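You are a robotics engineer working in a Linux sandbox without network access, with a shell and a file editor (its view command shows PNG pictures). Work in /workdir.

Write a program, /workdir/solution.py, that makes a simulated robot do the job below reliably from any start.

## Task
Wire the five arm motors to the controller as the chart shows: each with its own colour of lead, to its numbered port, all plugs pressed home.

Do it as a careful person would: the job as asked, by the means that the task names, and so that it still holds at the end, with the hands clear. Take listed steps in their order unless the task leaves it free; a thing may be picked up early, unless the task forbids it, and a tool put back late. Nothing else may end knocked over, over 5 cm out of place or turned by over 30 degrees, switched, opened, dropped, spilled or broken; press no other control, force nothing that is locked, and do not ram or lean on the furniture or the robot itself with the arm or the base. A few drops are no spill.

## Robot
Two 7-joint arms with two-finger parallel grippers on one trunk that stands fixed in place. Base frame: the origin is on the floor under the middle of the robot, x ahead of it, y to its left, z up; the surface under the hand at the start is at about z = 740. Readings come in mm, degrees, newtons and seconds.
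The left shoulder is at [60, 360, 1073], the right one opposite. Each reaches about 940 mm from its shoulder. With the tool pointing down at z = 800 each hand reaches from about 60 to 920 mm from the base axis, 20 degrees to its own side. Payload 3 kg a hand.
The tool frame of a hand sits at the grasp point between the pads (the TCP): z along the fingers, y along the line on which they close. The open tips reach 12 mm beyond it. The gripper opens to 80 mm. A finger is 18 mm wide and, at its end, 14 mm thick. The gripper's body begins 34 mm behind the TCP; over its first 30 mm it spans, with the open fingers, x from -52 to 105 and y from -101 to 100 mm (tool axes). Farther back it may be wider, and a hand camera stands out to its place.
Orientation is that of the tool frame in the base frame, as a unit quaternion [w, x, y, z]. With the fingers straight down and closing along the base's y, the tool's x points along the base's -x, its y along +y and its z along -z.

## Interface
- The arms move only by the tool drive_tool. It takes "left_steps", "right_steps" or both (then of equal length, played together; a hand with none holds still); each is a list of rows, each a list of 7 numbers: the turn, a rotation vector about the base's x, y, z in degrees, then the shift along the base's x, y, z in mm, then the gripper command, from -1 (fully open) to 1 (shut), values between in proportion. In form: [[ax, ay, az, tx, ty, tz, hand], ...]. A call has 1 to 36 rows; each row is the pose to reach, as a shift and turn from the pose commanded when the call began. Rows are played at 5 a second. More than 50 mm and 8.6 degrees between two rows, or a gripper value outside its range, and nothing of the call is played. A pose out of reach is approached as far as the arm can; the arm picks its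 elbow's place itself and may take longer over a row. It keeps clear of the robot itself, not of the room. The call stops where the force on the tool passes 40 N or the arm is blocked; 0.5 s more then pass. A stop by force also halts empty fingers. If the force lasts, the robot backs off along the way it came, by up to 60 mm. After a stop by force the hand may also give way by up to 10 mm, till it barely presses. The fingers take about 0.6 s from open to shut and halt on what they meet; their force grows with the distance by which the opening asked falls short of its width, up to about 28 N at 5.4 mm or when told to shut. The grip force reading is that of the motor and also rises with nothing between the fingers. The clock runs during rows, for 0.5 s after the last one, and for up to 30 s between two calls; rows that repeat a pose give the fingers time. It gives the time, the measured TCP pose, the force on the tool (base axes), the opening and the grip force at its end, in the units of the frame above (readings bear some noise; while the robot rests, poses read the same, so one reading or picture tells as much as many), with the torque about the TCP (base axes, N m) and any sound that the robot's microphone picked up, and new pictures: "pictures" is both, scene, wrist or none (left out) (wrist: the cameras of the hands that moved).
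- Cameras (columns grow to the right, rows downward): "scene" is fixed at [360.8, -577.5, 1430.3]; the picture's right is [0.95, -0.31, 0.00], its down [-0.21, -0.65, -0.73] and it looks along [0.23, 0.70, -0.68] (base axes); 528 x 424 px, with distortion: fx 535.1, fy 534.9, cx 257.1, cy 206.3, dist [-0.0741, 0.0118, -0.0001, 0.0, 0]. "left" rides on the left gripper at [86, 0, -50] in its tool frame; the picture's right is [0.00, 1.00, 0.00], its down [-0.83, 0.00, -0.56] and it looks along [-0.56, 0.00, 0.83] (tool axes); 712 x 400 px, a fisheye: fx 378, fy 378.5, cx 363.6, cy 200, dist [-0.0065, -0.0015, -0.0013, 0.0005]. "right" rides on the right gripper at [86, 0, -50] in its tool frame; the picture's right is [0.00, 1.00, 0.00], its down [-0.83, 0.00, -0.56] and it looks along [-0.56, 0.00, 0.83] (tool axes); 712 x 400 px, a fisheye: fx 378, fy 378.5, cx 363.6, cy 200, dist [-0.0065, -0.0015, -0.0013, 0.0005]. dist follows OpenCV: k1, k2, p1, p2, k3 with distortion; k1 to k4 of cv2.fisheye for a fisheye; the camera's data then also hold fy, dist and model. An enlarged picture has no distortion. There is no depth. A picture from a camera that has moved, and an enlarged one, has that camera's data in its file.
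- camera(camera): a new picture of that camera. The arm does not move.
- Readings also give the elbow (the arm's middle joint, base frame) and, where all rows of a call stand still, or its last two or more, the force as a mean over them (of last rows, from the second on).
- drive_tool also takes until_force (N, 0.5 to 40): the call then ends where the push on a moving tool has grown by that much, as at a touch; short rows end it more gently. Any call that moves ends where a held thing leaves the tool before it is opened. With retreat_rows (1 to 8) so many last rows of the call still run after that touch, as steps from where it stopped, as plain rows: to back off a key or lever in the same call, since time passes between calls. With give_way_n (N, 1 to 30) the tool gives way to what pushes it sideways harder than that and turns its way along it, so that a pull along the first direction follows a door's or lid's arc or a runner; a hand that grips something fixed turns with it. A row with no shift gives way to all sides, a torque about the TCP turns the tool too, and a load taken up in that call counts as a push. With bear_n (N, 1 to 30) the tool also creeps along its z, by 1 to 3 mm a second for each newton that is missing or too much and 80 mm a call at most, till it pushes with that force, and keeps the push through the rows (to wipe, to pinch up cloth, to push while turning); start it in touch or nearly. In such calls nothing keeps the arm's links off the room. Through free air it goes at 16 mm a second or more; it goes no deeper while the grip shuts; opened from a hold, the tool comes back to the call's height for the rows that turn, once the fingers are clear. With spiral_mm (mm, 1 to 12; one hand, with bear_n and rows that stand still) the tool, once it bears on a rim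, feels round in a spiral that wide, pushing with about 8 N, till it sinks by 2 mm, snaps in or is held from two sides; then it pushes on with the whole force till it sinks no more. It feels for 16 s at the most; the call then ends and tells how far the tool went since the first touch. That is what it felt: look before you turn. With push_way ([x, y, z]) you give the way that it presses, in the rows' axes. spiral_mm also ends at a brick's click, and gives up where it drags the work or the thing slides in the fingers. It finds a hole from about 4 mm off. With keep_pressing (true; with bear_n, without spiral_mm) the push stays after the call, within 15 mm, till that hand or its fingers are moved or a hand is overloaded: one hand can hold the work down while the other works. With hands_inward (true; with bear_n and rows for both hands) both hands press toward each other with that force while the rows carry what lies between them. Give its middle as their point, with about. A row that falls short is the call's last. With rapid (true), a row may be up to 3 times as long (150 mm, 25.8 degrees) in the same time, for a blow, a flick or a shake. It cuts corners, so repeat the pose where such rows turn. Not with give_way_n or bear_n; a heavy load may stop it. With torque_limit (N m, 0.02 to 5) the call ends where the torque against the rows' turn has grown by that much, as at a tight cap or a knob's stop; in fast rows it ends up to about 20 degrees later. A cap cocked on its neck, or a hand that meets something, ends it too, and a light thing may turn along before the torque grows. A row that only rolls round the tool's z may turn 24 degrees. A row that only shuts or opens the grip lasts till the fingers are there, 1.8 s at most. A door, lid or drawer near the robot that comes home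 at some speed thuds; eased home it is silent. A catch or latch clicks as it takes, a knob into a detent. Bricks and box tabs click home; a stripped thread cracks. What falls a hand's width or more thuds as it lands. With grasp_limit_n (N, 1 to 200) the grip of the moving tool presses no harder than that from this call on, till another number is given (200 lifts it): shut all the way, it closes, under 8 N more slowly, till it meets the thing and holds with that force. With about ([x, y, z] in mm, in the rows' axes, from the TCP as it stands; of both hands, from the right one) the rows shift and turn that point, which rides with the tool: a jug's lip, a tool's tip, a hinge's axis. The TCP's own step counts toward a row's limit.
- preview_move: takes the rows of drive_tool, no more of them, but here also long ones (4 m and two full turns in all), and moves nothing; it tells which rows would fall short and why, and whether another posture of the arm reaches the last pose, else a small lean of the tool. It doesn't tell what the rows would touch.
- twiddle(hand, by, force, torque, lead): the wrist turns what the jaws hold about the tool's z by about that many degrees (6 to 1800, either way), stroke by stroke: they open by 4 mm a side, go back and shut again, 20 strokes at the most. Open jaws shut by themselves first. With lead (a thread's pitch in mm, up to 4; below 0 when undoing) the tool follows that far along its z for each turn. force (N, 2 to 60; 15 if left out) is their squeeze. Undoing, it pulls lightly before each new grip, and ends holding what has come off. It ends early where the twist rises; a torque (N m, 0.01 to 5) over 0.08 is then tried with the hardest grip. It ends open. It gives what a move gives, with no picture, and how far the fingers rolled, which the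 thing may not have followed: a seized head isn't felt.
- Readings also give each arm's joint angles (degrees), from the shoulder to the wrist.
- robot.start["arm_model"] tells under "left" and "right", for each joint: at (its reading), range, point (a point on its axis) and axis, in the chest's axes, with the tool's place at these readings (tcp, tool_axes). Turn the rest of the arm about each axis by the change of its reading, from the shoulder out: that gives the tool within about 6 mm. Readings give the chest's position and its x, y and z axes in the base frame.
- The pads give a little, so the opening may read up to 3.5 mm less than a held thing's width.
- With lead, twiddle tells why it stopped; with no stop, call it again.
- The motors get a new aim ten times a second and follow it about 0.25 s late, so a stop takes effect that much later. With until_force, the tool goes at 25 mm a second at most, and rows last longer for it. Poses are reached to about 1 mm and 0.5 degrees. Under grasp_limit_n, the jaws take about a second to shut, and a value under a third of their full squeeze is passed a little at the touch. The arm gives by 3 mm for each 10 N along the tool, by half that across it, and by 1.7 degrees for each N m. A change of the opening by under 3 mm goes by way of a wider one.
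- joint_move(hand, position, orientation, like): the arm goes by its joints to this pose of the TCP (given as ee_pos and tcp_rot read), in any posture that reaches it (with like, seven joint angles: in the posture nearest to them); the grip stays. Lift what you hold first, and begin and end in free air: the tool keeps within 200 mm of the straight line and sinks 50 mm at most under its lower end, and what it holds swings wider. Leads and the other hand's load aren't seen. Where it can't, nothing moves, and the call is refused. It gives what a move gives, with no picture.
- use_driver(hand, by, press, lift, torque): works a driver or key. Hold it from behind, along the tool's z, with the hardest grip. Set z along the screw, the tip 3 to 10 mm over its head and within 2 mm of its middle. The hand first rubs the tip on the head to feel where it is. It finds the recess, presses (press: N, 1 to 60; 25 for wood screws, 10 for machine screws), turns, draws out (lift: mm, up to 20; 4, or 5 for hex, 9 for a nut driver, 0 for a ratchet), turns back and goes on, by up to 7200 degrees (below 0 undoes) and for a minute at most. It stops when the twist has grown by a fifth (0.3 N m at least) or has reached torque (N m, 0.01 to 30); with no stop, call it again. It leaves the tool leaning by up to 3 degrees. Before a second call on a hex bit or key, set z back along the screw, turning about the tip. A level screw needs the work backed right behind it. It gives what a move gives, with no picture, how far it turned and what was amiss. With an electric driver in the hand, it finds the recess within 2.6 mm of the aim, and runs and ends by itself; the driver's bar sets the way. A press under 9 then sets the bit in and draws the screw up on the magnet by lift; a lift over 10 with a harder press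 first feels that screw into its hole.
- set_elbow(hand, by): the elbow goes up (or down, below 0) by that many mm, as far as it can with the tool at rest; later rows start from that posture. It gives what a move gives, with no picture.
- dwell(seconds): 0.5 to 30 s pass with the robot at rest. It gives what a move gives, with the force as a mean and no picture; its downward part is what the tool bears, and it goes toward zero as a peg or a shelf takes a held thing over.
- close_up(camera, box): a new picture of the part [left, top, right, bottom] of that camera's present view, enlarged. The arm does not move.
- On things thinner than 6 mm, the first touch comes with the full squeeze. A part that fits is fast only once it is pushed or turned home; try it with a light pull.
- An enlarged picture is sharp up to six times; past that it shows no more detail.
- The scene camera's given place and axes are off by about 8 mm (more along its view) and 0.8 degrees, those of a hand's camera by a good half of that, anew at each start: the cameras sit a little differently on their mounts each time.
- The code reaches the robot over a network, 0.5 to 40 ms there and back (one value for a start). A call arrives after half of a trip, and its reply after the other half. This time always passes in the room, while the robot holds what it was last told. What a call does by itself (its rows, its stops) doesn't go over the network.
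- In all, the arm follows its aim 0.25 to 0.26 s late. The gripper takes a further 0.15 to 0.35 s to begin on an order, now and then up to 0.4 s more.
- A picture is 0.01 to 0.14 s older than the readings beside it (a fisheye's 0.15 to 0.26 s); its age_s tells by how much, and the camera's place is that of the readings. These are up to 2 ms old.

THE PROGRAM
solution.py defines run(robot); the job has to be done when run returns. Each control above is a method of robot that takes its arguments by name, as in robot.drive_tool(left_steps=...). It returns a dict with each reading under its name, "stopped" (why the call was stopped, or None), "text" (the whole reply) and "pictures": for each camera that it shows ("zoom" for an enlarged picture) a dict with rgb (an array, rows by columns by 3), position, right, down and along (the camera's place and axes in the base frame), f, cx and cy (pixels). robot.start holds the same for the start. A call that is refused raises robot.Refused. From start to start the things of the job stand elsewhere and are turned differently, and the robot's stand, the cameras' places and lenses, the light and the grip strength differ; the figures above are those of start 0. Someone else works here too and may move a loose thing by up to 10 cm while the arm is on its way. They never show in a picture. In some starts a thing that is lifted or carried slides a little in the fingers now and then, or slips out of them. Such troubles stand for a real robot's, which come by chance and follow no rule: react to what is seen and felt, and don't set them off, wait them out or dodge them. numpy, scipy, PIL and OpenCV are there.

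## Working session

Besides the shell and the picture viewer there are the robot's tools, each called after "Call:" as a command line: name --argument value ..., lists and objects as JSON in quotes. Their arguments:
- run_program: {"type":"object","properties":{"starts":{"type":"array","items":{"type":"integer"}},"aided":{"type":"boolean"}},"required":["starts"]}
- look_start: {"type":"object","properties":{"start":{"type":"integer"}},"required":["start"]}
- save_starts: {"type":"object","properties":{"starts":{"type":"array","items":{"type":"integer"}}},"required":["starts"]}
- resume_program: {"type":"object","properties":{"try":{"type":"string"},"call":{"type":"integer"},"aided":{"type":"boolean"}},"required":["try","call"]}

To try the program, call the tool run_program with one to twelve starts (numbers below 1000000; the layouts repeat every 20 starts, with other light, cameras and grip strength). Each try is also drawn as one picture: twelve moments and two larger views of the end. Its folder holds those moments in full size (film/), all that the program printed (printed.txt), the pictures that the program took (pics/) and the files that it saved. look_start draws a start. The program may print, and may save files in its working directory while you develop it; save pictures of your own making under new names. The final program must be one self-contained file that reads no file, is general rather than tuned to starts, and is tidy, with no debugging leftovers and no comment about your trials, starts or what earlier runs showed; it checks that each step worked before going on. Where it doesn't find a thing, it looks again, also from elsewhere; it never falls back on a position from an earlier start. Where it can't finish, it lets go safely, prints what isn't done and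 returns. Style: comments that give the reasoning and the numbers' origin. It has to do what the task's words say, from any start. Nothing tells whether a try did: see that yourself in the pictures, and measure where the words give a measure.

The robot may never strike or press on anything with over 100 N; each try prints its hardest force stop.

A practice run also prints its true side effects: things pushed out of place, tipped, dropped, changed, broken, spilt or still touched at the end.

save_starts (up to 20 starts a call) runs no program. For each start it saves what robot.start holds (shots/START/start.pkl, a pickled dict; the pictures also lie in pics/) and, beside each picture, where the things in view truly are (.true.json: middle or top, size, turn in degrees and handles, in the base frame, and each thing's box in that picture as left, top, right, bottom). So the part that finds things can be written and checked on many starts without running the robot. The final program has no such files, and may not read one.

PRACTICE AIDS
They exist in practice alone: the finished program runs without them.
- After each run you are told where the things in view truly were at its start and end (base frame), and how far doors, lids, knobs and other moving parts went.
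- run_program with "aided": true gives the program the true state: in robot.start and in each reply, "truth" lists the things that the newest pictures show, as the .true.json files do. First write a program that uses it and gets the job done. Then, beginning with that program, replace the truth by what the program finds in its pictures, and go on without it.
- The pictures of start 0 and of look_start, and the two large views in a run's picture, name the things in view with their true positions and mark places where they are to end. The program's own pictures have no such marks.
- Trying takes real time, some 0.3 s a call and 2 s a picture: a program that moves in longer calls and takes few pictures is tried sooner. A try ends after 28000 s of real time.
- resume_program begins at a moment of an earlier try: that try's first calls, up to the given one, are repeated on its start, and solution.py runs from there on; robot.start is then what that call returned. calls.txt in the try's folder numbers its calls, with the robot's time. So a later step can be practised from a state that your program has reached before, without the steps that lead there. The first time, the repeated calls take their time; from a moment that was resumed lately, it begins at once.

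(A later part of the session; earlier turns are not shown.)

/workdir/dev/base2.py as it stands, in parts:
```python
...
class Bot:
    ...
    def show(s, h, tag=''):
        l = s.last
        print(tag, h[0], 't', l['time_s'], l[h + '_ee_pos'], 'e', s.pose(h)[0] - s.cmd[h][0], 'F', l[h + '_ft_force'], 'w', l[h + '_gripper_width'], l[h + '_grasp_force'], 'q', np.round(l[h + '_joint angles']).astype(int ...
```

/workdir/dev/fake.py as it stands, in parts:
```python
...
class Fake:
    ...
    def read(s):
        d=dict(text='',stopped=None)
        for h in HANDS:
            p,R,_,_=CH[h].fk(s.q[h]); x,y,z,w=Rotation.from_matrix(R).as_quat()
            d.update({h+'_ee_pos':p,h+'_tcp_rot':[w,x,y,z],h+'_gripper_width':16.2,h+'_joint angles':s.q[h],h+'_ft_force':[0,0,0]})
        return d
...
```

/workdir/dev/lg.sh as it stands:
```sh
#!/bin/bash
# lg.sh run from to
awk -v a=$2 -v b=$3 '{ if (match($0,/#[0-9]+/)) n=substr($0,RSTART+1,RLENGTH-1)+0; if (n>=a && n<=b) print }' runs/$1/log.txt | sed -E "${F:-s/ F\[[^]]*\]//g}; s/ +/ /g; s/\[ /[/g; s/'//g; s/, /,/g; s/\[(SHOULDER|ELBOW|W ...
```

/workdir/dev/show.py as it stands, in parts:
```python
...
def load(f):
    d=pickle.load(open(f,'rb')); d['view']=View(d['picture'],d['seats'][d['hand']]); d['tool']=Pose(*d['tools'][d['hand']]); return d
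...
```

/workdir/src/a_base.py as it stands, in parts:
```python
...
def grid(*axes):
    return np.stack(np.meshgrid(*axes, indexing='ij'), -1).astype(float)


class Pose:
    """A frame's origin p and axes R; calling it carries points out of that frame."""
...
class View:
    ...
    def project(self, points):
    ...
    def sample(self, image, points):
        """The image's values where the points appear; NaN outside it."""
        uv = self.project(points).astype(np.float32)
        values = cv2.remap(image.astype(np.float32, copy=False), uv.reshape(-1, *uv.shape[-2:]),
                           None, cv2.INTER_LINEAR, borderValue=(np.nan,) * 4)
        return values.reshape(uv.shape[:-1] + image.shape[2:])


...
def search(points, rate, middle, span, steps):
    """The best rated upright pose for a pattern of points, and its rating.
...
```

```bash
cd /workdir && ls runs/029_start59/pics | head -50 | tr '\n' ' '; ls runs/029_start59/film; sed -n 88,92p runs/029_start59/calls.txt | cut -c1-900; sed -n 153,155p runs/029_start59/calls.txt | cut -c1-900; grep -E "#(89|90|153|154|167|168|178|179|228|229|239|240) " runs/029_start59/log.txt | cut -c1-200
```

```text
000_left.json 000_left.png 000_right.json 000_right.png 000_scene.json 000_scene.png 001_left.json 001_left.png 002_right.json 002_right.png 004_zoom.json 004_zoom.png 005_zoom.json 005_zoom.png 008_zoom.json 008_zoom.png 009_left.json 009_left.png 010_zoom.json 010_zoom.png 011_right.json 011_right.png 013_zoom.json 013_zoom.png 014_zoom.json 014_zoom.png 018_left.json 018_left.png 019_right.json 019_right.png 022_right.json 022_right.png 029_zoom.json 029_zoom.png 030_zoom.json 030_zoom.png 031_zoom.json 031_zoom.png 035_zoom.json 035_zoom.png 037_zoom.json 037_zoom.png 047_zoom.json 047_zoom.png 048_zoom.json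 048_zoom.png 050_zoom.json 050_zoom.png 051_zoom.json 051_zoom.png 00_0s.png
01_33s.png
02_71s.png
03_104s.png
04_136s.png
05_169s.png
06_242s.png
07_310s.png
08_394s.png
09_491s.png
10_683s.png
11_784s.png
88 189.8 s camera
89 192.6 s drive_tool
90 194.9 s drive_tool
91 196.2 s drive_tool
92 198.0 s drive_tool
153 340.3 s drive_tool
154 342.4 s drive_tool
155 343.6 s drive_tool
 #89 t192.6 n7  l [469.8, 147.4, 785.2] F[0.2, 0.0, 0.1] w32.3 q[ -14   29   43  140   89    2 -140] e355
 #90 t194.9 n10 {'until_force': 7} l [472.6, 134.6, 762.4] F[0.1, 0.0, 0.2] w32.3 q[ -11   35   41  134   99    0 -151] e349
   NOTE #90 ['stopped in row 9 (left hand): the force on the tool passed its limit at 40 N (the readings are from after the stop); the commanded pose is now the measured one']
 #153 t340.3 n7  l [713.5, 261.9, 785.9] F[-0.6, 0.0, -1.1] w32.2 q[  7  44   4  98 -26  43 -68] e319
 #154 t342.4 n10 {'until_force': 7} l [716.2, 268.2, 765.8] F[-0.5, 0.3, -0.3] w32.2 q[  7  46   3  97 -28  41 -67] e319
   NOTE #154 ["stopped in row 8 (left hand): the force on the tool changed by as much as was asked; the commanded pose now lies on the row's line, as far along as the tool got"]
REGROUP #154 t342.4 white setbacks 1 afresh False {'left': None, 'right': None} ['SHOULDER', '1', 'ELBOW', '4']
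 #167 t385.4 n6  l [710.7, 236.7, 784.8] F[-0.2, -1.0, -0.2] w31.5 q[  2  44   9  99 -10  38 -81] e336
 #168 t387.7 n9 {'until_force': 7} l [710.9, 235.7, 760.8] F[-0.4, 0.7, 1.1] w31.5 q[  3  46   8  98 -11  36 -80] e331
   NOTE #168 ["stopped in row 9 (left hand): the force on the tool changed by as much as was asked; the commanded pose now lies on the row's line, as far along as the tool got"]
REGROUP #168 t387.7 white setbacks 2 afresh False {'left': None, 'right': None} ['SHOULDER', '1', 'ELBOW', '4']
 #178 t417.1 n7  l [714.7, 263.1, 785.4] F[1.2, 0.2, 0.2] w31.4 q[  5  44   6  98 -29  43 -66] e328
 #179 t419.4 n9 {'until_force': 7} l [715.1, 270.4, 756.5] F[-0.6, -0.2, 0.2] w31.4 q[  5  47   5  97 -30  40 -66] e326
 #228 t532.9 n7  l [640.4, 273.0, 783.3] F[-0.2, 0.6, 1.0] w32.6 q[ -30   45   35  109    2   44 -117] e458
 #229 t535.0 n9 {'until_force': 7} l [637.2, 263.4, 767.0] F[0.3, 0.4, 1.8] w32.6 q[ -29   47   34  110    1   42 -117] e456
   NOTE #229 ["stopped in row 8 (left hand): the force on the tool changed by as much as was asked; the commanded pose now lies on the row's line, as far along as the tool got"]
REGROUP #229 t535.0 red setbacks 1 afresh False {'left': None, 'right': None} ['SHOULDER', '3', 'GRIPPER', 'ELBOW', '1', '4']
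 #239 t553.0 n7  l [667.9, 268.1, 784.6] F[-0.4, 0.7, 0.3] w32.5 q[-15  38  21 117 -19  20 -24] e396
 #240 t555.3 n9 {'until_force': 7} l [672.1, 264.4, 755.9] F[-0.7, 0.5, 0.0] w32.5 q[-13  43  19 114 -20  18 -24] e393
```

```bash
cd /workdir && cat dev/show.py; python3 - <<'E'
import pickle, cv2, numpy as np
ims=[]
for f in ('088_lying_green','152_lying_white','166_lying_white','227_lying_red'):
    d=pickle.load(open(f'runs/029_start59/{f}.pkl','rb'))
    ims.append(d['picture']['rgb'][:,:,::-1]); print(f, d['tools']['left'][0], np.round(d['tools']['left'][1],2).tolist())
cv2.imwrite('m.png', np.vstack([np.hstack(ims[:2]),np.hstack(ims[2:])]))
E
```

```text
for f in ('src/a_base.py','src/b_plugs.py','dev/draw.py'): exec(open(f).read())
import sys
def load(f):
    d=pickle.load(open(f,'rb')); d['view']=View(d['picture'],d['seats'][d['hand']]); d['tool']=Pose(*d['tools'][d['hand']]); return d
if __name__=='__main__':
    ims=[]
    for f in sys.argv[3:]:
        d=load(f); v=d['view']; S=int(sys.argv[2]); im=cv2.resize(v.rgb,(S,S*v.rgb.shape[0]//v.rgb.shape[1]),interpolation=cv2.INTER_AREA).copy(); k=S/v.rgb.shape[1]
        if d.get('fit'):
            p,R=d['fit']; pts,_,w=plug_outline((R.T@(v.position-p))[None])
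            for (x,y),ww in zip((v.project(p+pts[0]@R.T)+.5)*k-.5,w[0]):
                if ww>0: cv2.circle(im,(int(x*8),int(y*8)),6,(0,255,255) if ww>.4 else (255,0,255),-1,cv2.LINE_AA,3)
        cv2.putText(im,f[5:8]+' '+f.split('/')[-1][:-4]+f" {d.get('score',0):.2f}",(3,14),0,.45,(255,255,0)); ims.append(im)
    H=max(i.shape[0] for i in ims); sheet([np.pad(i,((0,H-i.shape[0]),(0,0),(0,0))) for i in ims],int(sys.argv[1]))
088_lying_green [468.2 153.6 842.9] [[-0.2, 0.97, 0.11], [0.86, 0.23, -0.46], [-0.47, 0.0, -0.88]]
152_lying_white [716.6 272.3 845.3] [[0.13, 0.99, 0.0], [0.99, -0.13, -0.0], [-0.0, 0.0, -1.0]]
166_lying_white [708.9 236.3 844.6] [[0.16, 0.99, -0.0], [0.99, -0.16, -0.0], [-0.0, -0.0, -1.0]]
227_lying_red [641.9 278.  843.5] [[0.34, 0.92, -0.18], [0.81, -0.38, -0.43], [-0.47, -0.0, -0.88]]
```

View /workdir/m.png

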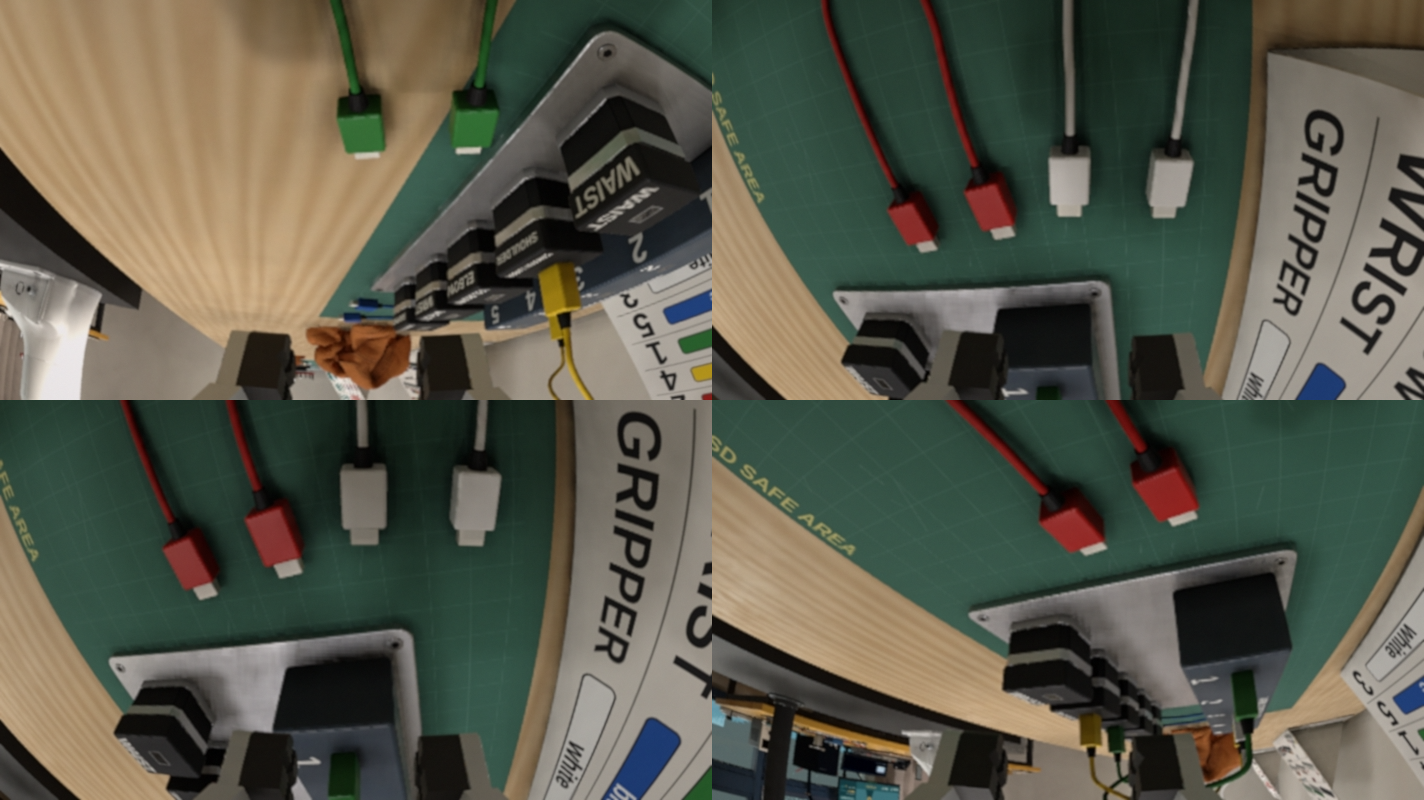

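```bash
cd /workdir && python3 - <<'E'
import re,glob
for f in sorted(glob.glob('runs/02[3-9]_*/log.txt')):
    L=open(f).read().split('\n'); out=[]
    for i,l in enumerate(L):
        m=re.match(r" #(\d+) t\S+ n(\d+) \{'until_force': 7\} (\w) \[(.*?)\] F\[(.*?)\]",l)
        if m:
            z=float(m[4].split(',')[2]); note=L[i+1] if 'NOTE' in L[i+1] else ''
            r=re.search(r'row (\d+)',note)
            if z<800: out.append(f"{m[3]}{z:.0f}"+(f"!r{r[1]}/{m[2]} F[{m[5]}]" if r else ''))
    print(f[5:16],' '.join(out))
E
```

```text
023_start22 l758
023_start23 l759 r757
023_start26 l756
023_start28 l757
024_start21 l756
024_start23 l758
024_start26 l756
024_start28 l757
025_start40 r756 l756 l758 l764!r9/10 F[0.0, 0.6, -0.3] l764!r8/9 F[-0.1, -0.4, 0.5] l764!r8/9 F[1.1, 0.1, -0.4] l764!r9/10 F[0.1, 1.8, 0.4] l764!r8/10 F[1.0, -0.7, 0.2] l764!r8/9 F[-0.5, 0.1, 0.9] r758 l764!r8/9 F[-0.1, -0.7, 0.1] l764!r9/10 F[-1.2, -0.3, 1.0] l764!r9/10 F[0.4, -0.3, 0.2] l764!r8/10 F[-0.4, -0.3, 0.5] l764!r8/9 F[-0.8, 0.1, 0.1] l764!r9/10 F[0.1, -0.5, -0.1] l764!r8/9 F[-0.1, -1.0, 0.4] l764!r8/9 F[0.9, 0.7, -0.1] l764!r8/9 F[-1.4, 0.0, -0.5] l764!r8/9 F[0.3, -0.7, 1.5]
025_start46 r756 l756 l756 l757 r756
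026_start40 l757
026_start46 l757
027_start31 l755 l754 l754 l756 l756 l756 r756 r758 r758!r10/11 F[0.2, -1.0, -0.4] r756
027_start40 l756 l755 l755 l756 l765!r9/10 F[-0.5, 0.2, 0.6] l756 l756 r779!r5/10 F[0.3, 0.7, 2.6] r758 r756
028_start41 r756 l757 l755 l756
028_start42 r756 l756 r767!r8/9 F[-0.3, -0.5, 1.2] l756 l757 l758 l755 l757 r757 l757 l756
029_start53 r756 l756 l757 l756 r757
029_start59 r756 l762!r9/10 F[0.1, 0.0, 0.2] l760!r10/10 F[0.7, -0.6, 0.1] l766!r8/10 F[-0.5, 0.3, -0.3] l761!r9/9 F[-0.4, 0.7, 1.1] l756 l767!r8/9 F[0.3, 0.4, 1.8] l756 r755
```

```bash
cd /workdir && cat > /tmp/f.py <<'E'
exec(open('dev/show.py').read().split("if __name__")[0])
d=load('runs/029_start59/152_lying_white.pkl'); v=d['view']; t=d['tool']
k=4; x0,y0=170,290
im=cv2.resize(v.rgb[y0:400,x0:x0+380],None,None,k,k,cv2.INTER_CUBIC).copy()
im=np.uint8(np.clip(255*(im/255.)**.6,0,255))
for s in (-1,1):
  for y,c in ((16.1,(0,255,0)),(30.1,(255,0,0)),(33.1,(0,255,255))):
    for x in (9,-9):
      for z in (12,6,0,-6,-12,-20):
        u=(v.project(t([x,s*y,z]))-[x0,y0]+.5)*k-.5
        cv2.circle(im,tuple(int(a) for a in u),3 if x>0 else 1,c,-1)
# plate
d=load('runs/029_start59/166_lying_white.pkl'); v=d['view']; B=Pose(*d['board'])
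ims=[im]
for z in (-50,-46,-42):
    g=grid(np.arange(200,-80,-.75),np.arange(230,110,-.75),[z])[:,:,0]
    f=np.nan_to_num(v.sample(v.rgb,B(g))).astype(np.uint8).transpose(1,0,2).copy()
    for y in (180,190): cv2.line(f,(0,int((230-y)/.75)),(999,int((230-y)/.75)),(255,0,0))
    for x in (150,-50): cv2.line(f,(int((200-x)/.75),0),(int((200-x)/.75),999),(255,0,0))
    ims.append(f)
row=np.hstack(ims[1:]); row=cv2.resize(row,(im.shape[1],row.shape[0]*im.shape[1]//row.shape[1]))
cv2.imwrite('m.png',np.vstack([im,row])[:,:,::-1])
E
python3 /tmp/f.py; grep -h "held #" runs/029_start59/log.txt | cut -c1-90 | head -12
```

```text
  held #51 0.84 moved [ 1.2  0.5 -1.8] [0.  1.9 0.5] c [ 451.3    7.3 1042.5] yaw 0 tilt 3
  held #66 0.74 moved [ 1.   0.1 -1.1] [ 0.2 -1.1 -0.2] c [ 437.2   88.5 1195.8] yaw -16 t
  held #67 0.73 moved [-2.  -0.5  1.2] [-0.1  1.3 -0.2] c [ 484.    99.8 1384.8] yaw 71 ti
  held #69 0.77 moved [-2.  -0.4  1. ] [-0.   1.8 -0.1] c [691.3 -22.7 818.4] yaw -90 tilt
  held #76 0.74 moved [-1.3 -0.2  1.6] [-0.1 -8.   0. ] c [582.8 100.8 827.9] yaw 90 tilt 
  held #114 0.80 moved [ 0.   0.4 -0.3] [ 0.1 -0.   0.3] c [ 451.8    8.  1042.9] yaw -0 t
  held #131 0.73 moved [-0.2 -0.1 -0. ] [-0.  -4.9  0. ] c [ 431.8   90.9 1194.9] yaw -15 
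  held #132 0.66 moved [-1.1  0.3  0.6] [-0.3  2.3  0. ] c [ 393.4   59.7 1381.4] yaw -78 
  held #134 0.69 moved [-1.9 -0.4  0.8] [-0.1  1.3 -0.1] c [691.7 162.9 818.4] yaw -90 til
  held #140 0.75 moved [-0.3  0.   1. ] [ 0.  -1.4  0.1] c [581.1  40.6 827. ] yaw 90 tilt
  held #192 0.89 moved [0.9 0.4 0.4] [ 0.1  0.4 -0.1] c [ 450.9   10.1 1043.7] yaw -0 tilt
  held #207 0.74 moved [-2.2  0.   1.2] [ 0.1 -8.1 -0.1] c [ 446.2   90.6 1196.8] yaw -11 
```

View /workdir/m.png

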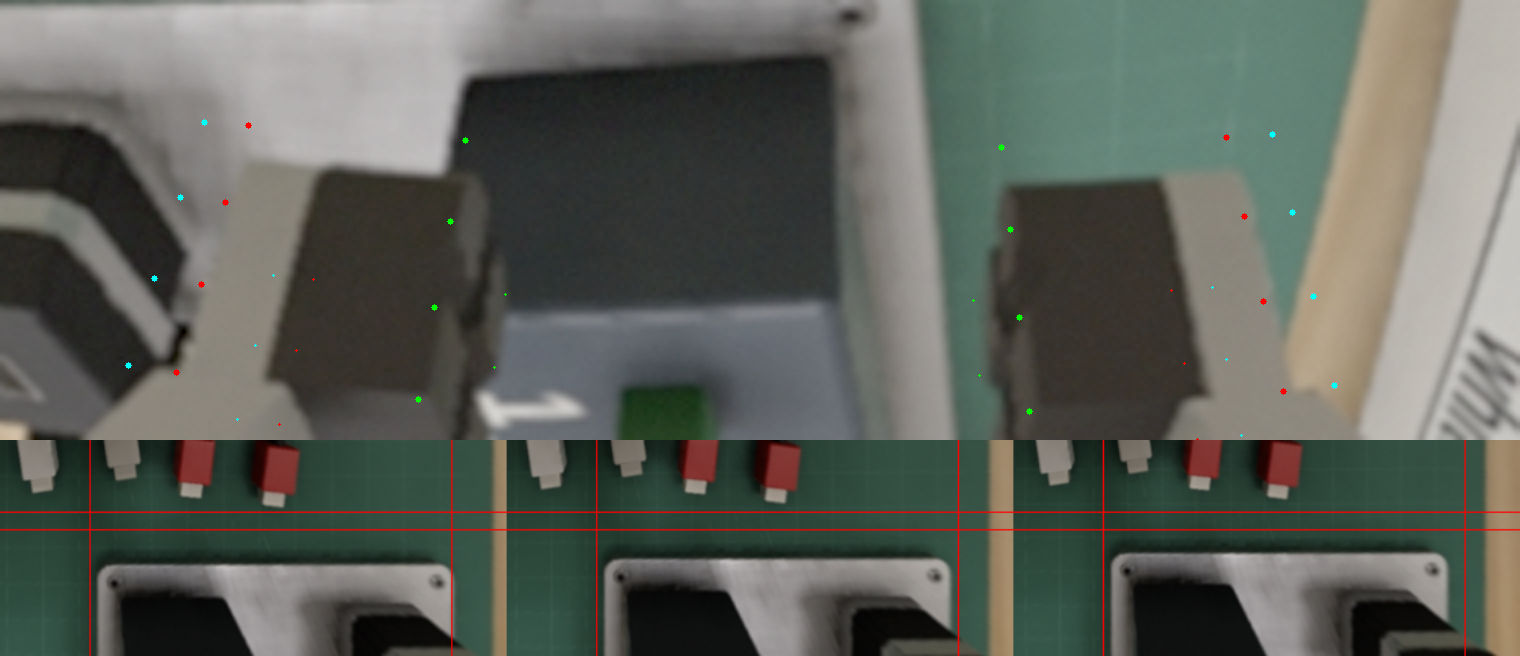

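```bash
cd /workdir && ls shots | tr '\n' ' '; ls shots/0/pics; cat > /tmp/g.py <<'E'
import json,glob,numpy as np
for s in range(20):
    fs=glob.glob(f'shots/{s}/pics/*.true.json')
    P={}
    for f in fs:
        J=json.load(open(f)); J=J if isinstance(J,list) else J.get('things',J)
        for t in J:
            if t['name'].endswith('plug'): P[(t['name'][0],round(t['centre'][0]),round(t['centre'][1]))]=t['yaw']
    K=list(P); out=[]
    for k in K:
        a=np.radians(P[k]); u=np.array([np.cos(a),np.sin(a)]); w=np.array([-u[1],u[0]])
        near=[(o[0],np.subtract(o[1:],k[1:])) for o in K if o!=k]
        near=sorted([(round(d@u),round(d@w),c) for c,d in near if np.hypot(*d)<52])
        out.append(k[0]+':'+','.join(f'{c}{x}/{y}' for x,y,c in near))
    print(s,' '.join(sorted(out)))
E
python3 /tmp/g.py
```

```text
0 1 10 11 12 13 14 15 16 17 18 19 2 3 4 5 6 7 8 9 000_left.json
000_left.png
000_left.true.json
000_right.json
000_right.png
000_right.true.json
000_scene.json
000_scene.png
000_scene.true.json
0 b:b-44/0 b:b44/0 g:g-44/0 g:g44/-1 r:r-44/-1 r:r44/0 w:w-44/0 w:w44/0 y:y-44/0 y:y44/0
1 b:b-43/0 b:b43/0 g:g-44/-1 g:g44/1 r:r-44/0,w41/-29 r:r44/0 w:r-50/2,w44/0 w:w-44/0 y:y-44/-1 y:y44/1
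2 b:b-45/0 b:b45/0 g:g-44/0 g:g44/0 r:r-44/0 r:r44/0 w:w-45/0 w:w45/0 y:y-45/-1 y:y45/1
3 b:b-45/0 b:b45/0 g:g-43/0 g:g43/0 r:r-44/0 r:r44/0 w:w-44/0 w:w44/0 y:y-44/0 y:y44/0
4 b:b-44/-1 b:b44/1 g:g-44/1 g:g44/-1 r:r-44/0 r:r44/0 w:w-45/0 w:w45/0 y:y-44/0 y:y44/0
5 b:b-44/0 b:b44/0 g:g-44/-1 g:g44/1 r:r-44/1 r:r44/-1 w:w-45/0 w:w45/0 y:y-44/0 y:y44/0
6 b:b-45/0 b:b45/0 g:g-43/-9,r43/27 g:g43/9 r:g-51/0,r36/-14 r:r-38/9,w44/10 w:r-40/-21,w44/-1 w:w-44/1 y:y-45/0 y:y45/0
7 b:b-44/1 b:b44/-1 g:g-44/-1,r46/-21 g:g44/1 r:g-50/-7,r44/0 r:r-44/0 w:w-44/-1 w:w44/1 y:y-44/1 y:y44/-1
8 b:b-44/0 b:b44/0 g:g-44/0 g:g44/0 r:r-44/2 r:r44/-1 w:w-43/-2 w:w43/0 y:y-44/0 y:y44/0
9 b:b-44/1 b:b44/-1 g:g-44/0 g:g44/0 r:r-44/1 r:r44/-1 w:w-44/-1 w:w44/1 y:y-44/0 y:y44/0
10 b:b-44/0 b:b44/0 g:g-44/0 g:g44/0 r:r-44/-1 r:r44/1 w:w-44/0 w:w44/0 y:y-44/0 y:y44/0
11 b:b-44/2 b:b44/0 g:g-45/0 g:g45/0 r:r-44/-1 r:r44/1 w:w-44/0 w:w44/0 y:y-44/0 y:y44/0
12 b:b-44/0 b:b44/0 g:g-44/0 g:g44/-1 r:r-44/1 r:r44/-1 w:w-44/0 w:w44/0 y:y-44/-1 y:y44/1
13 b:b-45/0 b:b45/0 g:g-44/0 g:g44/0 r:r-44/0 r:r44/0 w:w-44/-1 w:w44/1 y:y-44/1 y:y44/-1
14 b:b-44/0 b:b44/0 g:g-44/0 g:g44/-1 r:r-44/0 r:r44/0 w:w-44/0 w:w44/0 y:y-45/0 y:y45/0
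15 b:b-44/1 b:b44/-1 g:g-45/1 g:g45/-1 r:r-43/0 r:r43/0 w:w-43/-1 w:w43/1 y:y-44/0 y:y44/0
16 b:b-44/-1 b:b44/1 g:g-44/0 g:g44/0 r:r-44/0 r:r44/0 w:w-44/1 w:w44/-1 y:y-43/1 y:y43/-1
17 b:b-44/1 b:b44/-1 g:g-43/1 g:g43/-1 r:r-44/0 r:r44/-1 w:w-44/1 w:w44/-1 y:y-44/1 y:y44/-1
18 b:b-44/1 b:b44/-1 g:g-44/0 g:g44/0 r:r-43/0,w40/-22 r:r43/0 w:r-46/3,w44/0 w:w-44/0 y:y-43/0 y:y43/0
19 b:b-43/2 b:b43/-2 g:g-44/-1 g:g44/1 r:r-44/0,w38/5 r:r44/0 w:r-35/-14,w43/0 w:w-43/0 y:y-43/1 y:y43/-2
```

```bash
cd /workdir && cat dev/fake.py | head -70; cat dev/body.py | head -40; cat dev/ed.py
```

```text
exec(open('dev/body.py').read().split("if __name__")[0])
class Fake:
    class Refused(Exception): pass
    def __init__(s):
        s.q={'left':np.array([26,-2,-24,119,-1,62,-87.]),'right':np.array([21,0,-10,117,0,63,-80.])}; s.w={h:80 for h in HANDS}; s.log=[]; s.n=0
        s.start=dict(s.read(),pictures=start['pictures'])
    def read(s):
        d=dict(text='',stopped=None)
        for h in HANDS:
            p,R,_,_=CH[h].fk(s.q[h]); x,y,z,w=Rotation.from_matrix(R).as_quat()
            d.update({h+'_ee_pos':p,h+'_tcp_rot':[w,x,y,z],h+'_gripper_width':16.2,h+'_joint angles':s.q[h],h+'_ft_force':[0,0,0]})
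        return d
    def drive_tool(s,**kw):
        hs=[h for h in HANDS if h+'_steps' in kw]; P0={h:CH[h].fk(s.q[h])[:2] for h in hs}
        for k in range(len(kw[hs[0]+'_steps'])):
            s.n+=1
            for h in hs:
                r=np.array(kw[h+'_steps'][k]); q=CH[h].ik(P0[h][0]+r[3:6],turn(r[:3])@P0[h][1],s.q[h])
                if q is None: raise RuntimeError(f'IK {h} row {k} {P0[h][0]+r[3:6]} {s.q[h].round()}')
                s.q[h]=q
            s.log.append((*clear(s.q['left'],s.q['right']),k,round(np.linalg.norm(CH['left'].fk(s.q['left'])[0]-CH['right'].fk(s.q['right'])[0]))))
        return s.read()
    def worst(s):
        w=min(s.log); d=max(l[-1] for l in s.log); s.log=[]; return f'{w[0]}{w[1][0]}{w[2][0]}@{w[3]}/{d}'
def make(board,row):
    r=Fake(); j=Job(r); j.board=Pose([*board,790]); j.chart=Pose([board[0]+190,board[1]-60,740]); j.motor,j.colour,j.port=row
    j.check_hold=lambda h:None; j.insert=lambda h,n: j.arms.go({h:j.socket(n)@j.held[h].inverse()})
    return r,j
ROWS5=[('WAIST','red','2'),('SHOULDER','yellow','4'),('ELBOW','green','1'),('WRIST','blue','5'),('GRIPPER','white','3')]
for f in ('src/a_base.py','src/b_plugs.py','src/c_arms.py','src/d_job.py','dev/draw.py'): exec(open(f).read())
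Rot=Rotation; exec(open('dev/kin.py').read())
start=pickle.load(open('shots/0/start.pkl','rb')); CH={h:Chain(start,h) for h in HANDS}
def spheres(h,q,sign=1):
    p,R,P,A=CH[h].fk(np.array(q,float))
    # wrist centre: nearest point of j6 axis to j5 axis
    t=np.linalg.lstsq(np.c_[A[4],-A[5]],P[5]-P[4],rcond=None)[0]; W=P[4]+t[0]*A[4]
    f=A[4]*np.sign((W-P[3])@A[4]); S=[]; names=[]
    for s in (40,60,80): S.append([*(W+sign*A[5]*s),50]); names.append('bulge')
    for s in (40,80,120): S.append([*(W+sign*A[5]*75-f*s),32]); names.append('slim')
    for s in (170,220,280,340): S.append([*(W-f*s),60]); names.append('fore')
    S.append([*W,50]); names.append('l6'); T=Pose(p,R)
    for z in (-130,-170,-210,-240): S.append([*T([0,0,z]),48]); names.append('l7')
    for y in np.linspace(-80,80,7):
        for z in (-57,-80): S.append([*T([0,y,z]),24]); names.append('hand')
    S.append([*T([97,0,-70]),22]); names.append('cam'); S.append([*T([-38,0,-70]),22]); names.append('box')
    return np.array(S),names
def clear(ql,qr,sign=1):
    a,na=spheres("left",ql,-sign); b,nb=spheres('right',qr,sign)
    d=np.linalg.norm(a[:,None,:3]-b[None,:,:3],axis=-1)-a[:,None,3]-b[None,:,3]; i,j=np.unravel_index(d.argmin(),d.shape)
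    return round(d.min()),na[i],nb[j]
if __name__=='__main__':
    for s in (1,-1):
        print(s)
        print(clear([43,-9,1,126,-4,43,11],[138,5,-108,146,102,50,-148],s))
        print(clear([57,0,-16,110,20,77,-110],[20.8,2.0,4.2,141.9,87.2,54.6,-128.4],s), clear([57,0,-16,110,20,77,-110],[110,50,-92,143,111,98,-122],s))
        print(clear([62,-6,-24,141,51,32,-94],[38,-1,-4,141,90,42,-129],s), clear([44,48,-20,87,20,48,16],[106,66,-74,137,142,74,-114],s))
        print(clear([52,-1,-12,105,21,75,-90],[30,21,-6,140,118,81,-154],s))

def sub(f,a,b):
    s=open(f).read(); assert s.count(a)==1,(f,a,s.count(a)); open(f,'w').write(s.replace(a,b))
def between(f,a,b,new):
    s=open(f).read(); i=s.index(a); j=s.index(b,i) if b else len(s); open(f,'w').write(s[:i]+new+s[j:])
A,B,C,D=['src/'+f for f in ('a_base.py','b_plugs.py','c_arms.py','d_job.py')]
```

```bash
cd /workdir && F='s/ q\[[^]]*\]//g' W=170 dev/lg.sh 029_start53 280 345; python3 dev/show.py 4 380 runs/029_start53/29[3-5]_h*.pkl runs/029_start53/3{09,10,11}_h*.pkl runs/029_start59/3{46,47,53,54,56}_home*.pkl 2>&1 | tail -3
```

```text
 held #280 0.86 moved [3.2 0.1 -4.3] [-0. 0.5 0. ] c [451.5 -3.9 1043.7] yaw 0 tilt 35 | true [451.0,-4.0,1043.0] yaw 0 tilt 38
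 #281 t624.1 n9 r [451.3,-21.8,1067.7] F[0.0,-0.3,0.5] w40.2 e-332
 #282 t625.8 n6 {until_force: 7} r [451.3,-13.1,1056.7] F[-0.4,-0.1,0.4] w40.2 e-328
 #283 t626.9 n1 r [451.4,-13.1,1056.8] F[0.9,-0.8,-0.1] w15.8 e-328
 #284 t628.0 n1 l [451.4,-0.0,1039.7] F[0.3,-0.2,-0.3] w44.3 e323
 #285 t629.7 n6 l [450.9,50.4,1074.3] F[0.0,-0.3,0.1] w44.3 e334 r [450.5,-58.5,1119.9] F[-0.2,0.6,-0.1] w15.8 e-342
STEP #285 t629.7 blue {left: None,right: rear}  02:22:56
 #286 t633.9 n18 l [408.6,37.4,1248.5] F[-0.1,0.9,0.1] w54.1 e358 r [440.9,-55.0,1398.8] F[1.2,-0.3,-0.7] w15.8 e-338
 hang #287 0.73 guess [440. -90. 1198.] c [423.5 -97.1 1193.9] yaw -59 tilt 16 | true [423.0,-96.0,1193.0] yaw -54 tilt 16
 hang #288 0.74 guess [440. -90. 1198.] c [423.5 -97.2 1193.9] yaw -59 tilt 16 | true [423.0,-96.0,1193.0] yaw -54 tilt 16
 #289 t645.9 n23 l [426.6,-29.4,1240.8] F[-0.7,-0.7,0.3] w54.1 e333 r [403.4,-60.8,1402.3] F[0.2,0.3,-0.4] w15.8 e-308
 hang #290 0.67 guess [440.1 -87.9 1197.7] c [437.6 -92.4 1196.3] yaw 17 tilt 14 | true [437.0,-92.0,1196.0] yaw 22 tilt 17
 #291 t648.7 n2 l [427.5,-47.8,1233.1] F[0.2,0.5,0.7] w54.1 e328
 hang #292 0.72 guess [437.6 -92.4 1196.3] c [438.6 -93.4 1196. ] yaw 16 tilt 10 | true [438.0,-91.0,1196.0] yaw 22 tilt 17
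 #293 t652.7 n8 l [439.2,-91.5,1207.5] F[0.9,0.6,1.0] w54.1 e313
 #294 t654.2 n1 l [439.1,-91.6,1207.7] F[0.4,-0.6,-0.5] w16.8 e313
STEP #294 t654.2 blue {left: slant,right: rear}  02:23:57
 held #295 0.73 moved [-2.9 0.2 2.2] [0. -17.5 0.1] c [438.8 -94.6 1196.4] yaw 16 tilt 26 | true [438.0,-94.0,1196.0] yaw 17 tilt 16
REGROUP #295 t654.2 blue setbacks 1 afresh False {left: any,right: rear} 
 #296 t655.4 n1 l [439.1,-91.6,1207.7] F[0.5,0.2,0.0] w34.7 e313
 #297 t660.1 n21 l [631.3,340.1,1079.4] F[-0.1,0.2,-0.3] w34.7 e361
STEP #297 t660.1 blue {left: None,right: rear}  02:24:10
 #298 t665.0 n22 l [408.0,38.8,1247.9] F[0.3,-0.2,0.1] w54.4 e345 r [425.0,-59.2,1397.9] F[0.4,-0.2,-0.4] w15.8 e-333
 hang #299 0.75 guess [440. -90. 1198.] c [431. -102.8 1190.4] yaw -33 tilt 14 | true [430.0,-100.0,1190.0] yaw -28 tilt 15
 hang #300 0.75 guess [440. -90. 1198.] c [431.2 -103.7 1190.4] yaw -33 tilt 14 | true [430.0,-100.0,1190.0] yaw -28 tilt 15
 #301 t675.9 n19 l [429.2,-31.5,1243.1] F[0.5,-0.4,0.0] w54.4 e316 r [402.4,-64.7,1404.9] F[-0.8,-0.2,-0.9] w15.8 e-312
 hang #302 0.65 guess [440.4 -88.2 1197.8] c [435.7 -95.2 1197.7] yaw 19 tilt 12 | true [435.0,-95.0,1198.0] yaw 22 tilt 17
 #303 t678.6 n2 l [425.3,-53.0,1237.2] F[0.1,0.1,-0.1] w54.4 e312
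 hang #304 0.70 guess [435.7 -95.2 1197.7] c [436.2 -98.8 1197.9] yaw 20 tilt 9 | true [435.0,-95.0,1198.0] yaw 22 tilt 17
 #305 t681.4 n2 l [426.9,-57.6,1238.8] F[-0.3,-0.1,0.5] w54.4 e308
 hang #306 0.73 guess [436.2 -98.8 1197.9] c [436. -95.2 1198.1] yaw 22 tilt 13 | true [435.0,-95.0,1198.0] yaw 22 tilt 17
 #307 t684.1 n2 l [423.6,-52.6,1236.8] F[-0.1,-0.3,1.2] w54.4 e312
 hang #308 0.72 guess [436. -95.2 1198.1] c [436.2 -97.6 1198. ] yaw 20 tilt 11 | true [435.0,-95.0,1198.0] yaw 22 tilt 17
 #309 t688.0 n8 l [436.6,-95.6,1210.1] F[-0.1,-0.4,-0.6] w54.4 e304
 #310 t689.5 n1 l [437.0,-95.8,1209.8] F[0.0,0.4,0.2] w16.2 e303
STEP #310 t689.5 blue {left: slant,right: rear}  02:25:24
 held #311 0.77 moved [-2.3 0.3 2.9] [0.1 -17. 0.1] c [436.8 -98.9 1197.5] yaw 20 tilt 26 | true [436.0,-98.0,1197.0] yaw 19 tilt 16
REGROUP #311 t689.5 blue setbacks 2 afresh False {left: any,right: rear} 
 #312 t691.2 n0 joint_move l [437.5,-96.1,1209.3] F[0.2,0.3,-0.2] w16.2 e333
 #313 t692.3 n1 l [437.6,-96.0,1209.4] F[-0.1,0.1,0.4] w34.6 e333
 #314 t697.2 n22 l [631.9,340.3,1081.0] F[0.7,0.8,0.0] w34.6 e353
STEP #314 t697.2 blue {left: None,right: rear}  02:25:47
 #315 t703.0 n26 l [407.8,37.7,1246.6] F[-0.1,1.0,1.4] w54.2 e396 r [454.4,-57.5,1398.1] F[-0.3,-0.2,0.2] w15.8 e-329
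 wide
 hang #316 0.58 guess [440. -90. 1198.] c [425.3 -94.6 1190.8] yaw -89 tilt 32 | true [424.0,-92.0,1190.0] yaw -77 tilt 15
 wide
 hang #317 0.59 guess [440. -90. 1198.] c [426.9 -101.2 1193.7] yaw -71 tilt 31 | true [424.0,-92.0,1190.0] yaw -77 tilt 15
 #318 t735.7 n23 l [416.9,-25.7,1232.0] F[-0.5,0.3,0.2] w54.2 e374 r [402.0,-49.5,1401.7] F[0.2,-0.9,-0.7] w15.8 e-324
 hang #319 0.72 guess [436.6 -87.7 1196.8] c [420.8 -92.8 1193.8] yaw -7 tilt 10 | true [421.0,-91.0,1194.0] yaw -4 tilt 17
 #320 t741.2 n17 l [428.3,-35.1,1246.6] F[0.2,-0.7,-1.2] w54.2 e354 r [404.7,-57.1,1405.7] F[0.3,-0.8,-0.1] w15.8 e-311
 hang #321 0.69 guess [440.4 -88.7 1197.9] c [433.8 -87.8 1198.6] yaw 16 tilt 14 | true [433.0,-87.0,1198.0] yaw 20 tilt 17
 #322 t743.9 n2 l [425.4,-42.9,1235.3] F[-0.1,-0.5,0.5] w54.2 e357
 hang #323 0.72 guess [433.8 -87.8 1198.6] c [434.3 -88.8 1198.1] yaw 19 tilt 11 | true [433.0,-87.0,1198.0] yaw 20 tilt 17
 #324 t747.8 n8 l [434.9,-85.7,1210.6] F[-0.8,0.3,0.4] w54.2 e333
 #325 t749.3 n1 l [434.9,-85.8,1210.4] F[-0.2,0.4,0.0] w16.5 e333
STEP #325 t749.3 blue {left: slant,right: rear}  02:27:58
 held #326 0.89 moved [-1.6 0.3 0.4] [0.4 -16.4 -0.2] c [434.2 -87.8 1198.5] yaw 19 tilt 26 | true [433.0,-87.0,1198.0] yaw 18 tilt 17
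 held #327 0.49 moved [-0.5 -0.1 2.9] [-0.4 0.5 -0.1] c [398.1 -54.9 1388.2] yaw 74 tilt 20 | true [400.0,-56.0,1389.0] yaw 74 tilt 22
 #328 t757.3 n35 l [534.6,-20.1,869.2] F[0.3,0.3,-0.4] w16.5 e263 r [690.5,-84.4,834.9] F[-0.1,0.7,1.0] w15.8 e-286
 held #329 0.47 moved [-1.7 0.1 2.9] [-0.2 0.1 -0. ] c [692.2 -84.3 816. ] yaw -90 tilt 0 | true [690.0,-84.0,818.0] yaw -89 tilt 2
 #330 t758.3 n1 r [691.0,-84.4,825.9] F[1.0,0.7,0.5] w15.8 e-286
 #331 t759.0 n1 r [690.8,-84.4,825.8] F[0.3,-0.2,-0.3] w15.8 e-286
 #332 t762.3 n14 {until_force: 17} r [690.4,-83.5,815.2] F[0.6,-0.8,1.2] w15.8 e-282
 NOTE #332 [heard: snap,"stopped in row 14 (right hand): the force on the tool changed by as much as was asked; the commanded pose now lies on the rows line,as far along 
 #333 t763.0 n1 r [690.4,-83.5,815.2] F[0.5,0.5,-0.2] w15.8 e-286
 #334 t764.1 n1 r [690.4,-83.5,815.1] F[0.2,0.1,0.7] w30.0 e-282
STEP #334 t764.1 blue {left: slant,right: None}  02:28:56
 #335 t770.5 n27 l [584.4,-23.2,839.3] F[0.9,0.4,0.0] w16.5 e91 r [632.4,-260.1,1079.0] F[0.4,1.0,0.2] w30.0 e-351
 held #336 0.89 moved [0.4 -0.4 0.1] [-0.1 0.2 -0. ] c [580.6 -23.2 827.4] yaw 90 tilt 0 | true [579.0,-23.0,828.0] yaw 89 tilt 10
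 #337 t772.2 n5 l [584.3,-21.6,822.5] F[-0.3,0.5,0.4] w16.5 e87
 #338 t773.0 n1 l [584.9,-22.4,821.5] F[-0.1,-1.4,-0.8] w16.5 e90
 #339 t775.5 n14 {until_force: 17} l [586.0,-22.8,817.0] F[1.0,0.0,1.8] w16.5 e89
 NOTE #339 ["stopped in row 10 (left hand): the force on the tool changed by as much as was asked; the commanded pose now lies on the rows line,as far along as the tool g
 #340 t779.8 n2 {bear_n: 18,spiral_mm: 5,push_way: [0,0,-1]} l [587.6,-22.2,810.4] F[0.4,-0.7,-0.9] w16.5 e89
 NOTE #340 [the left tool went since the first touch: [1.8,0.5,-6.3],heard: snap,stopped in row 2 (left hand): it sank and bears again,or is held from two sides; the comm
 #341 t780.5 n1 l [587.6,-22.2,810.4] F[-0.1,-0.2,0.7] w16.5 e87
 #342 t781.9 n1 l [587.6,-22.2,810.4] F[0.0,0.1,0.6] w30.5 e91
 #343 t784.2 n9 l [555.2,-21.7,992.4] F[0.9,0.1,0.4] w30.5 e167
 #344 t788.3 n18 l [633.7,339.4,1079.5] F[-0.1,0.8,0.7] w80.1 e309 r [631.7,-260.2,1080.2] F[0.3,0.3,0.2] w80.0 e-351
 home #345 yellow [581.6 102.1 790. ] True
    d=pickle.load(open(f,'rb')); d['view']=View(d['picture'],d['seats'][d['hand']]); d['tool']=Pose(*d['tools'][d['hand']]); return d
                  ~~~~^^^^^^^^
FileNotFoundError: [Errno 2] No such file or directory: 'runs/029_start53/309_h*.pkl'
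```

```bash
cd /workdir && python3 dev/show.py 4 400 runs/029_start53/{292,295,308,311,326,336}_h*.pkl runs/029_start59/3{46,53,54}_home*.pkl runs/029_start59/35[5-7]_home*.pkl 2>&1 | tail -3
```

```text
(no output)
```

View /workdir/m.png

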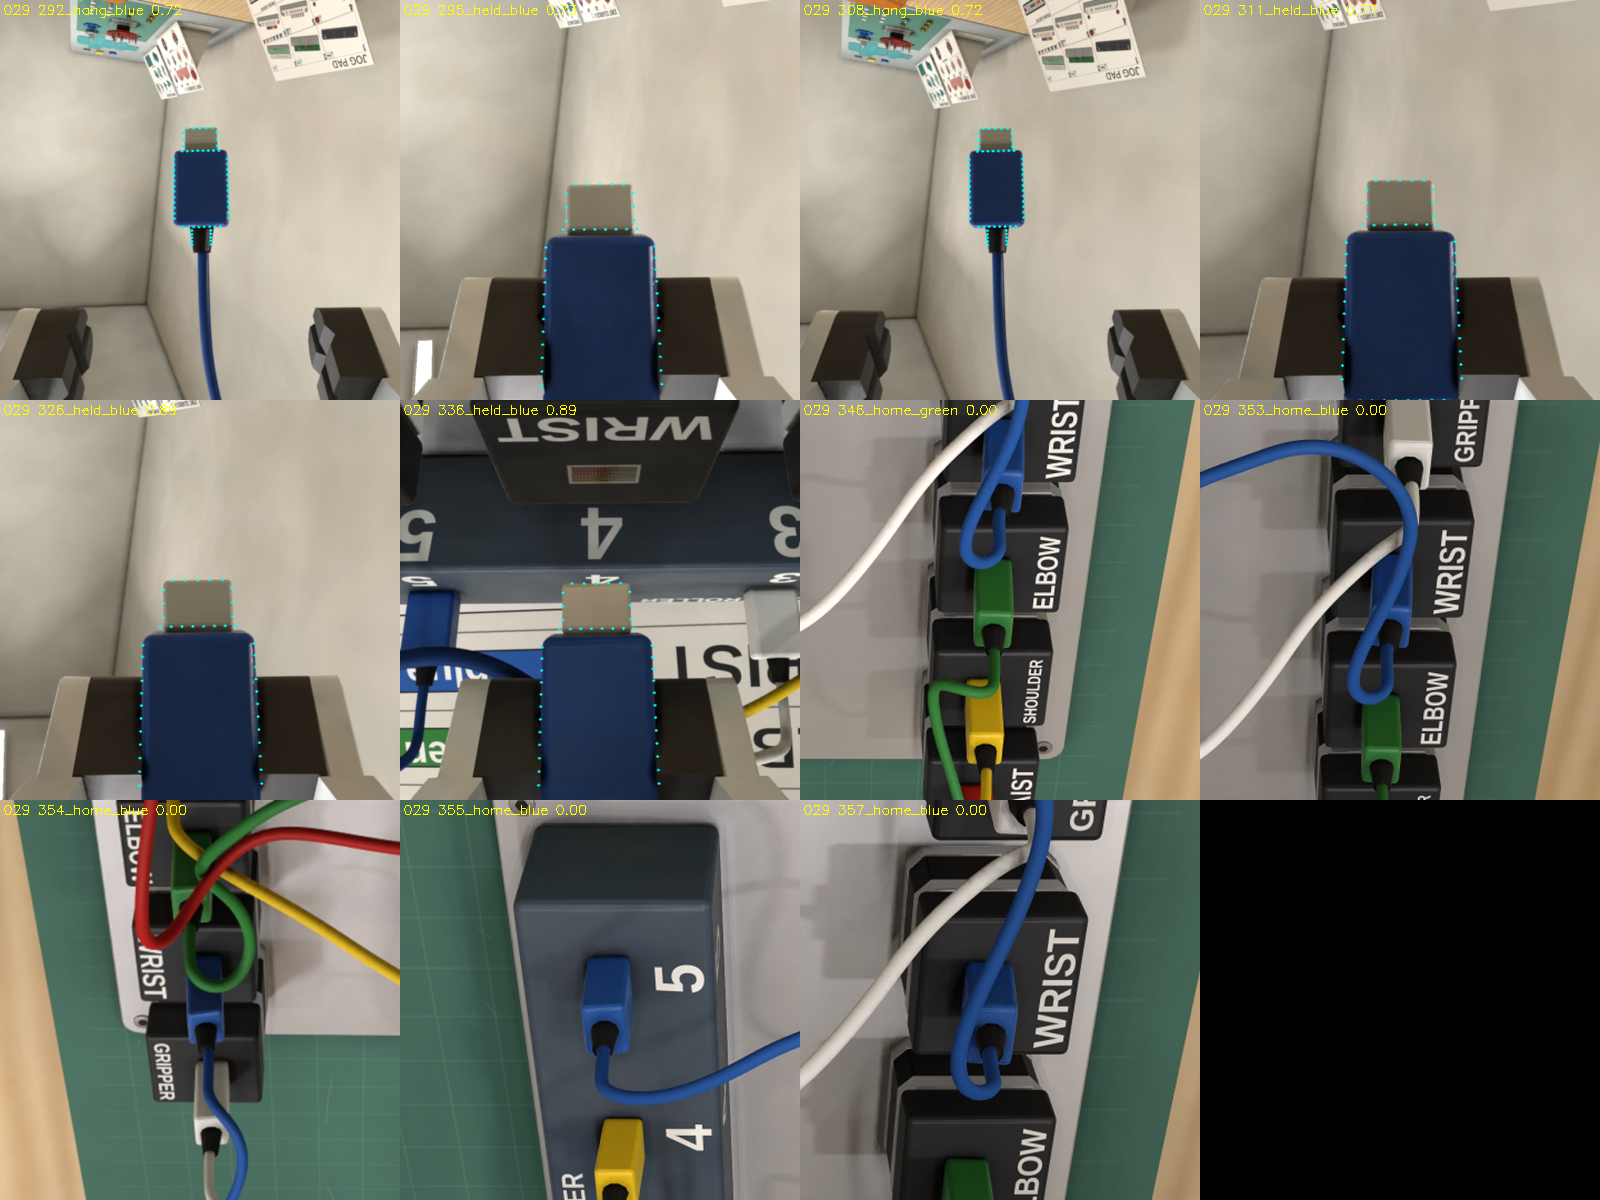

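```bash
cd /workdir && cat /tmp/h2.py; cat > /tmp/k.py <<'E'
import re,glob,numpy as np
for f in sorted(glob.glob('runs/02[5-9]_*/log.txt')):
    L=open(f).read().split('\n'); col=''; kind=''; last=None; out=[]
    for i,l in enumerate(L):
        if l.startswith('STEP'): col=l.split()[3]; kind=l; first=True
        m=re.match(r"  (hang|held) #(\d+) (\S+) .* c \[(.*?)\] yaw (\S+) tilt (\d+) \| true \[(.*?)\] yaw (\S+) tilt (\d+)",l)
        if not m: continue
        e=np.array(m[4].split(),float)-np.array(m[7].split(','),float)
        if m[1]=='hang': last=f'{m[6]}/{m[9]}'
        elif 'slant' in kind and first:
            first=False
            if 'rear' in kind: out.append(f'| {col[0]} hang {last} held {m[6]}/{m[9]}')
            else: out.append(f'ins t{m[6]}/{m[9]} dx{e[0]:.1f}'+('S' if any('spiral' in x for x in L[i:i+8]) else ''))
    print(f[5:16],' '.join(out))
E
python3 /tmp/k.py
```

```text
exec(open('dev/show.py').read().split("if __name__")[0])
prev=None
for f in sorted(glob.glob('runs/02*/*_held_*.pkl')):
    d=load(f)
    if 'kind' not in d or not isinstance(d.get('last'),tuple) or d['kind'][d['hand']]!='rear': continue
    key=(f.split('/')[1],d['colour'],d['hand']); n=int(f.split('/')[2][:3])
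    last=Pose(*d['last'])
    if prev and prev[0]==key and n-prev[2]<6: last=prev[1]
    prev=(key,last,n)
    view,tool=d['view'],d['tool']
    s,q=held_plug(view,d['colour'],tool,last)
    T=[t for t in d['truth'] if t['name']==d['colour']+' plug']
    if not T: continue
    t=min(T,key=lambda t:np.linalg.norm(d['tool'].p-t['centre']))
    ends=np.array([[0,0,-BODY],[0,0,0.]])
    mv=np.linalg.norm(view.project(q(ends))-view.project((tool@last)(ends)),axis=-1)/view.scale(q.p)
    e=lambda q: (q([0,0,-8])-t['centre'])@tool.R
    tl=lambda q: np.degrees(np.arccos(-q.R[2,2]))-t.get('tilt',0)
    print(f[5:-4].replace('_held',''),f'{s:.2f} moved {mv} | last {e(tool@last)} {tl(tool@last):.0f} | fit {e(q)} {tl(q):.0f}')
025_start40 | y hang 10/14 held 18/14 ins t1/4 dx0.5 | g hang 13/18 held 20/18 ins t0/2 dx2.0 | w hang 15/20 held 22/20 | w hang 29/32 held 36/32 ins t7/5 dx0.6 | b hang 6/8 held 20/8 ins t10/13 dx0.9
025_start46 | y hang 12/18 held 12/16 ins t6/5 dx0.7 | g hang 15/17 held 18/17 ins t3/1 dx0.2 | w hang 13/15 held 18/15 ins t7/3 dx1.6 | r hang 12/16 held 18/16 ins t1/2 dx0.4 | b hang 10/16 held 12/16 ins t2/4 dx1.3
026_start40 
026_start46 
027_start31 
027_start40 
028_start41 | g hang 15/21 held 21/21 | g hang 20/21 held 24/21 ins t2/3 dx-1.2 | w hang 12/14 held 21/14 ins t0/7 dx0.2 | r hang 14/17 held 18/17
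028_start42 | y hang 16/15 held 20/15 | g hang 11/18 held 18/17 | g hang 34/34 held 37/34 ins t1/4 dx-0.4 | w hang 18/24 held 26/24 ins t6/2 dx0.4 | r hang 20/21 held 24/21 ins t0/4 dx-1.2 | b hang 17/18 held 27/18 ins t1/10 dx-0.2S | y hang 70/69 held 69/70 ins t0/7 dx-1.6
029_start53 | y hang 13/14 held 18/14 ins t0/4 dx-0.5 | g hang 11/17 held 19/16 ins t0/3 dx1.5 | w hang 29/30 held 34/30 ins t2/6 dx-0.8 | r hang 18/18 held 21/18 ins t0/4 dx-0.1 | b hang 10/17 held 26/16 | b hang 11/17 held 26/16 | b hang 11/17 held 26/17 ins t0/10 dx1.6S
029_start59 | y hang 9/13 held 10/14 ins t8/5 dx0.8 | g hang 20/21 held 24/21 ins t1/3 dx0.1 | w hang 8/10 held 14/10 ins t1/6 dx-0.2 | r hang 12/16 held 19/16 ins t7/3 dx0.5 | b hang 9/13 held 22/12 ins t1/11 dx1.6S
```

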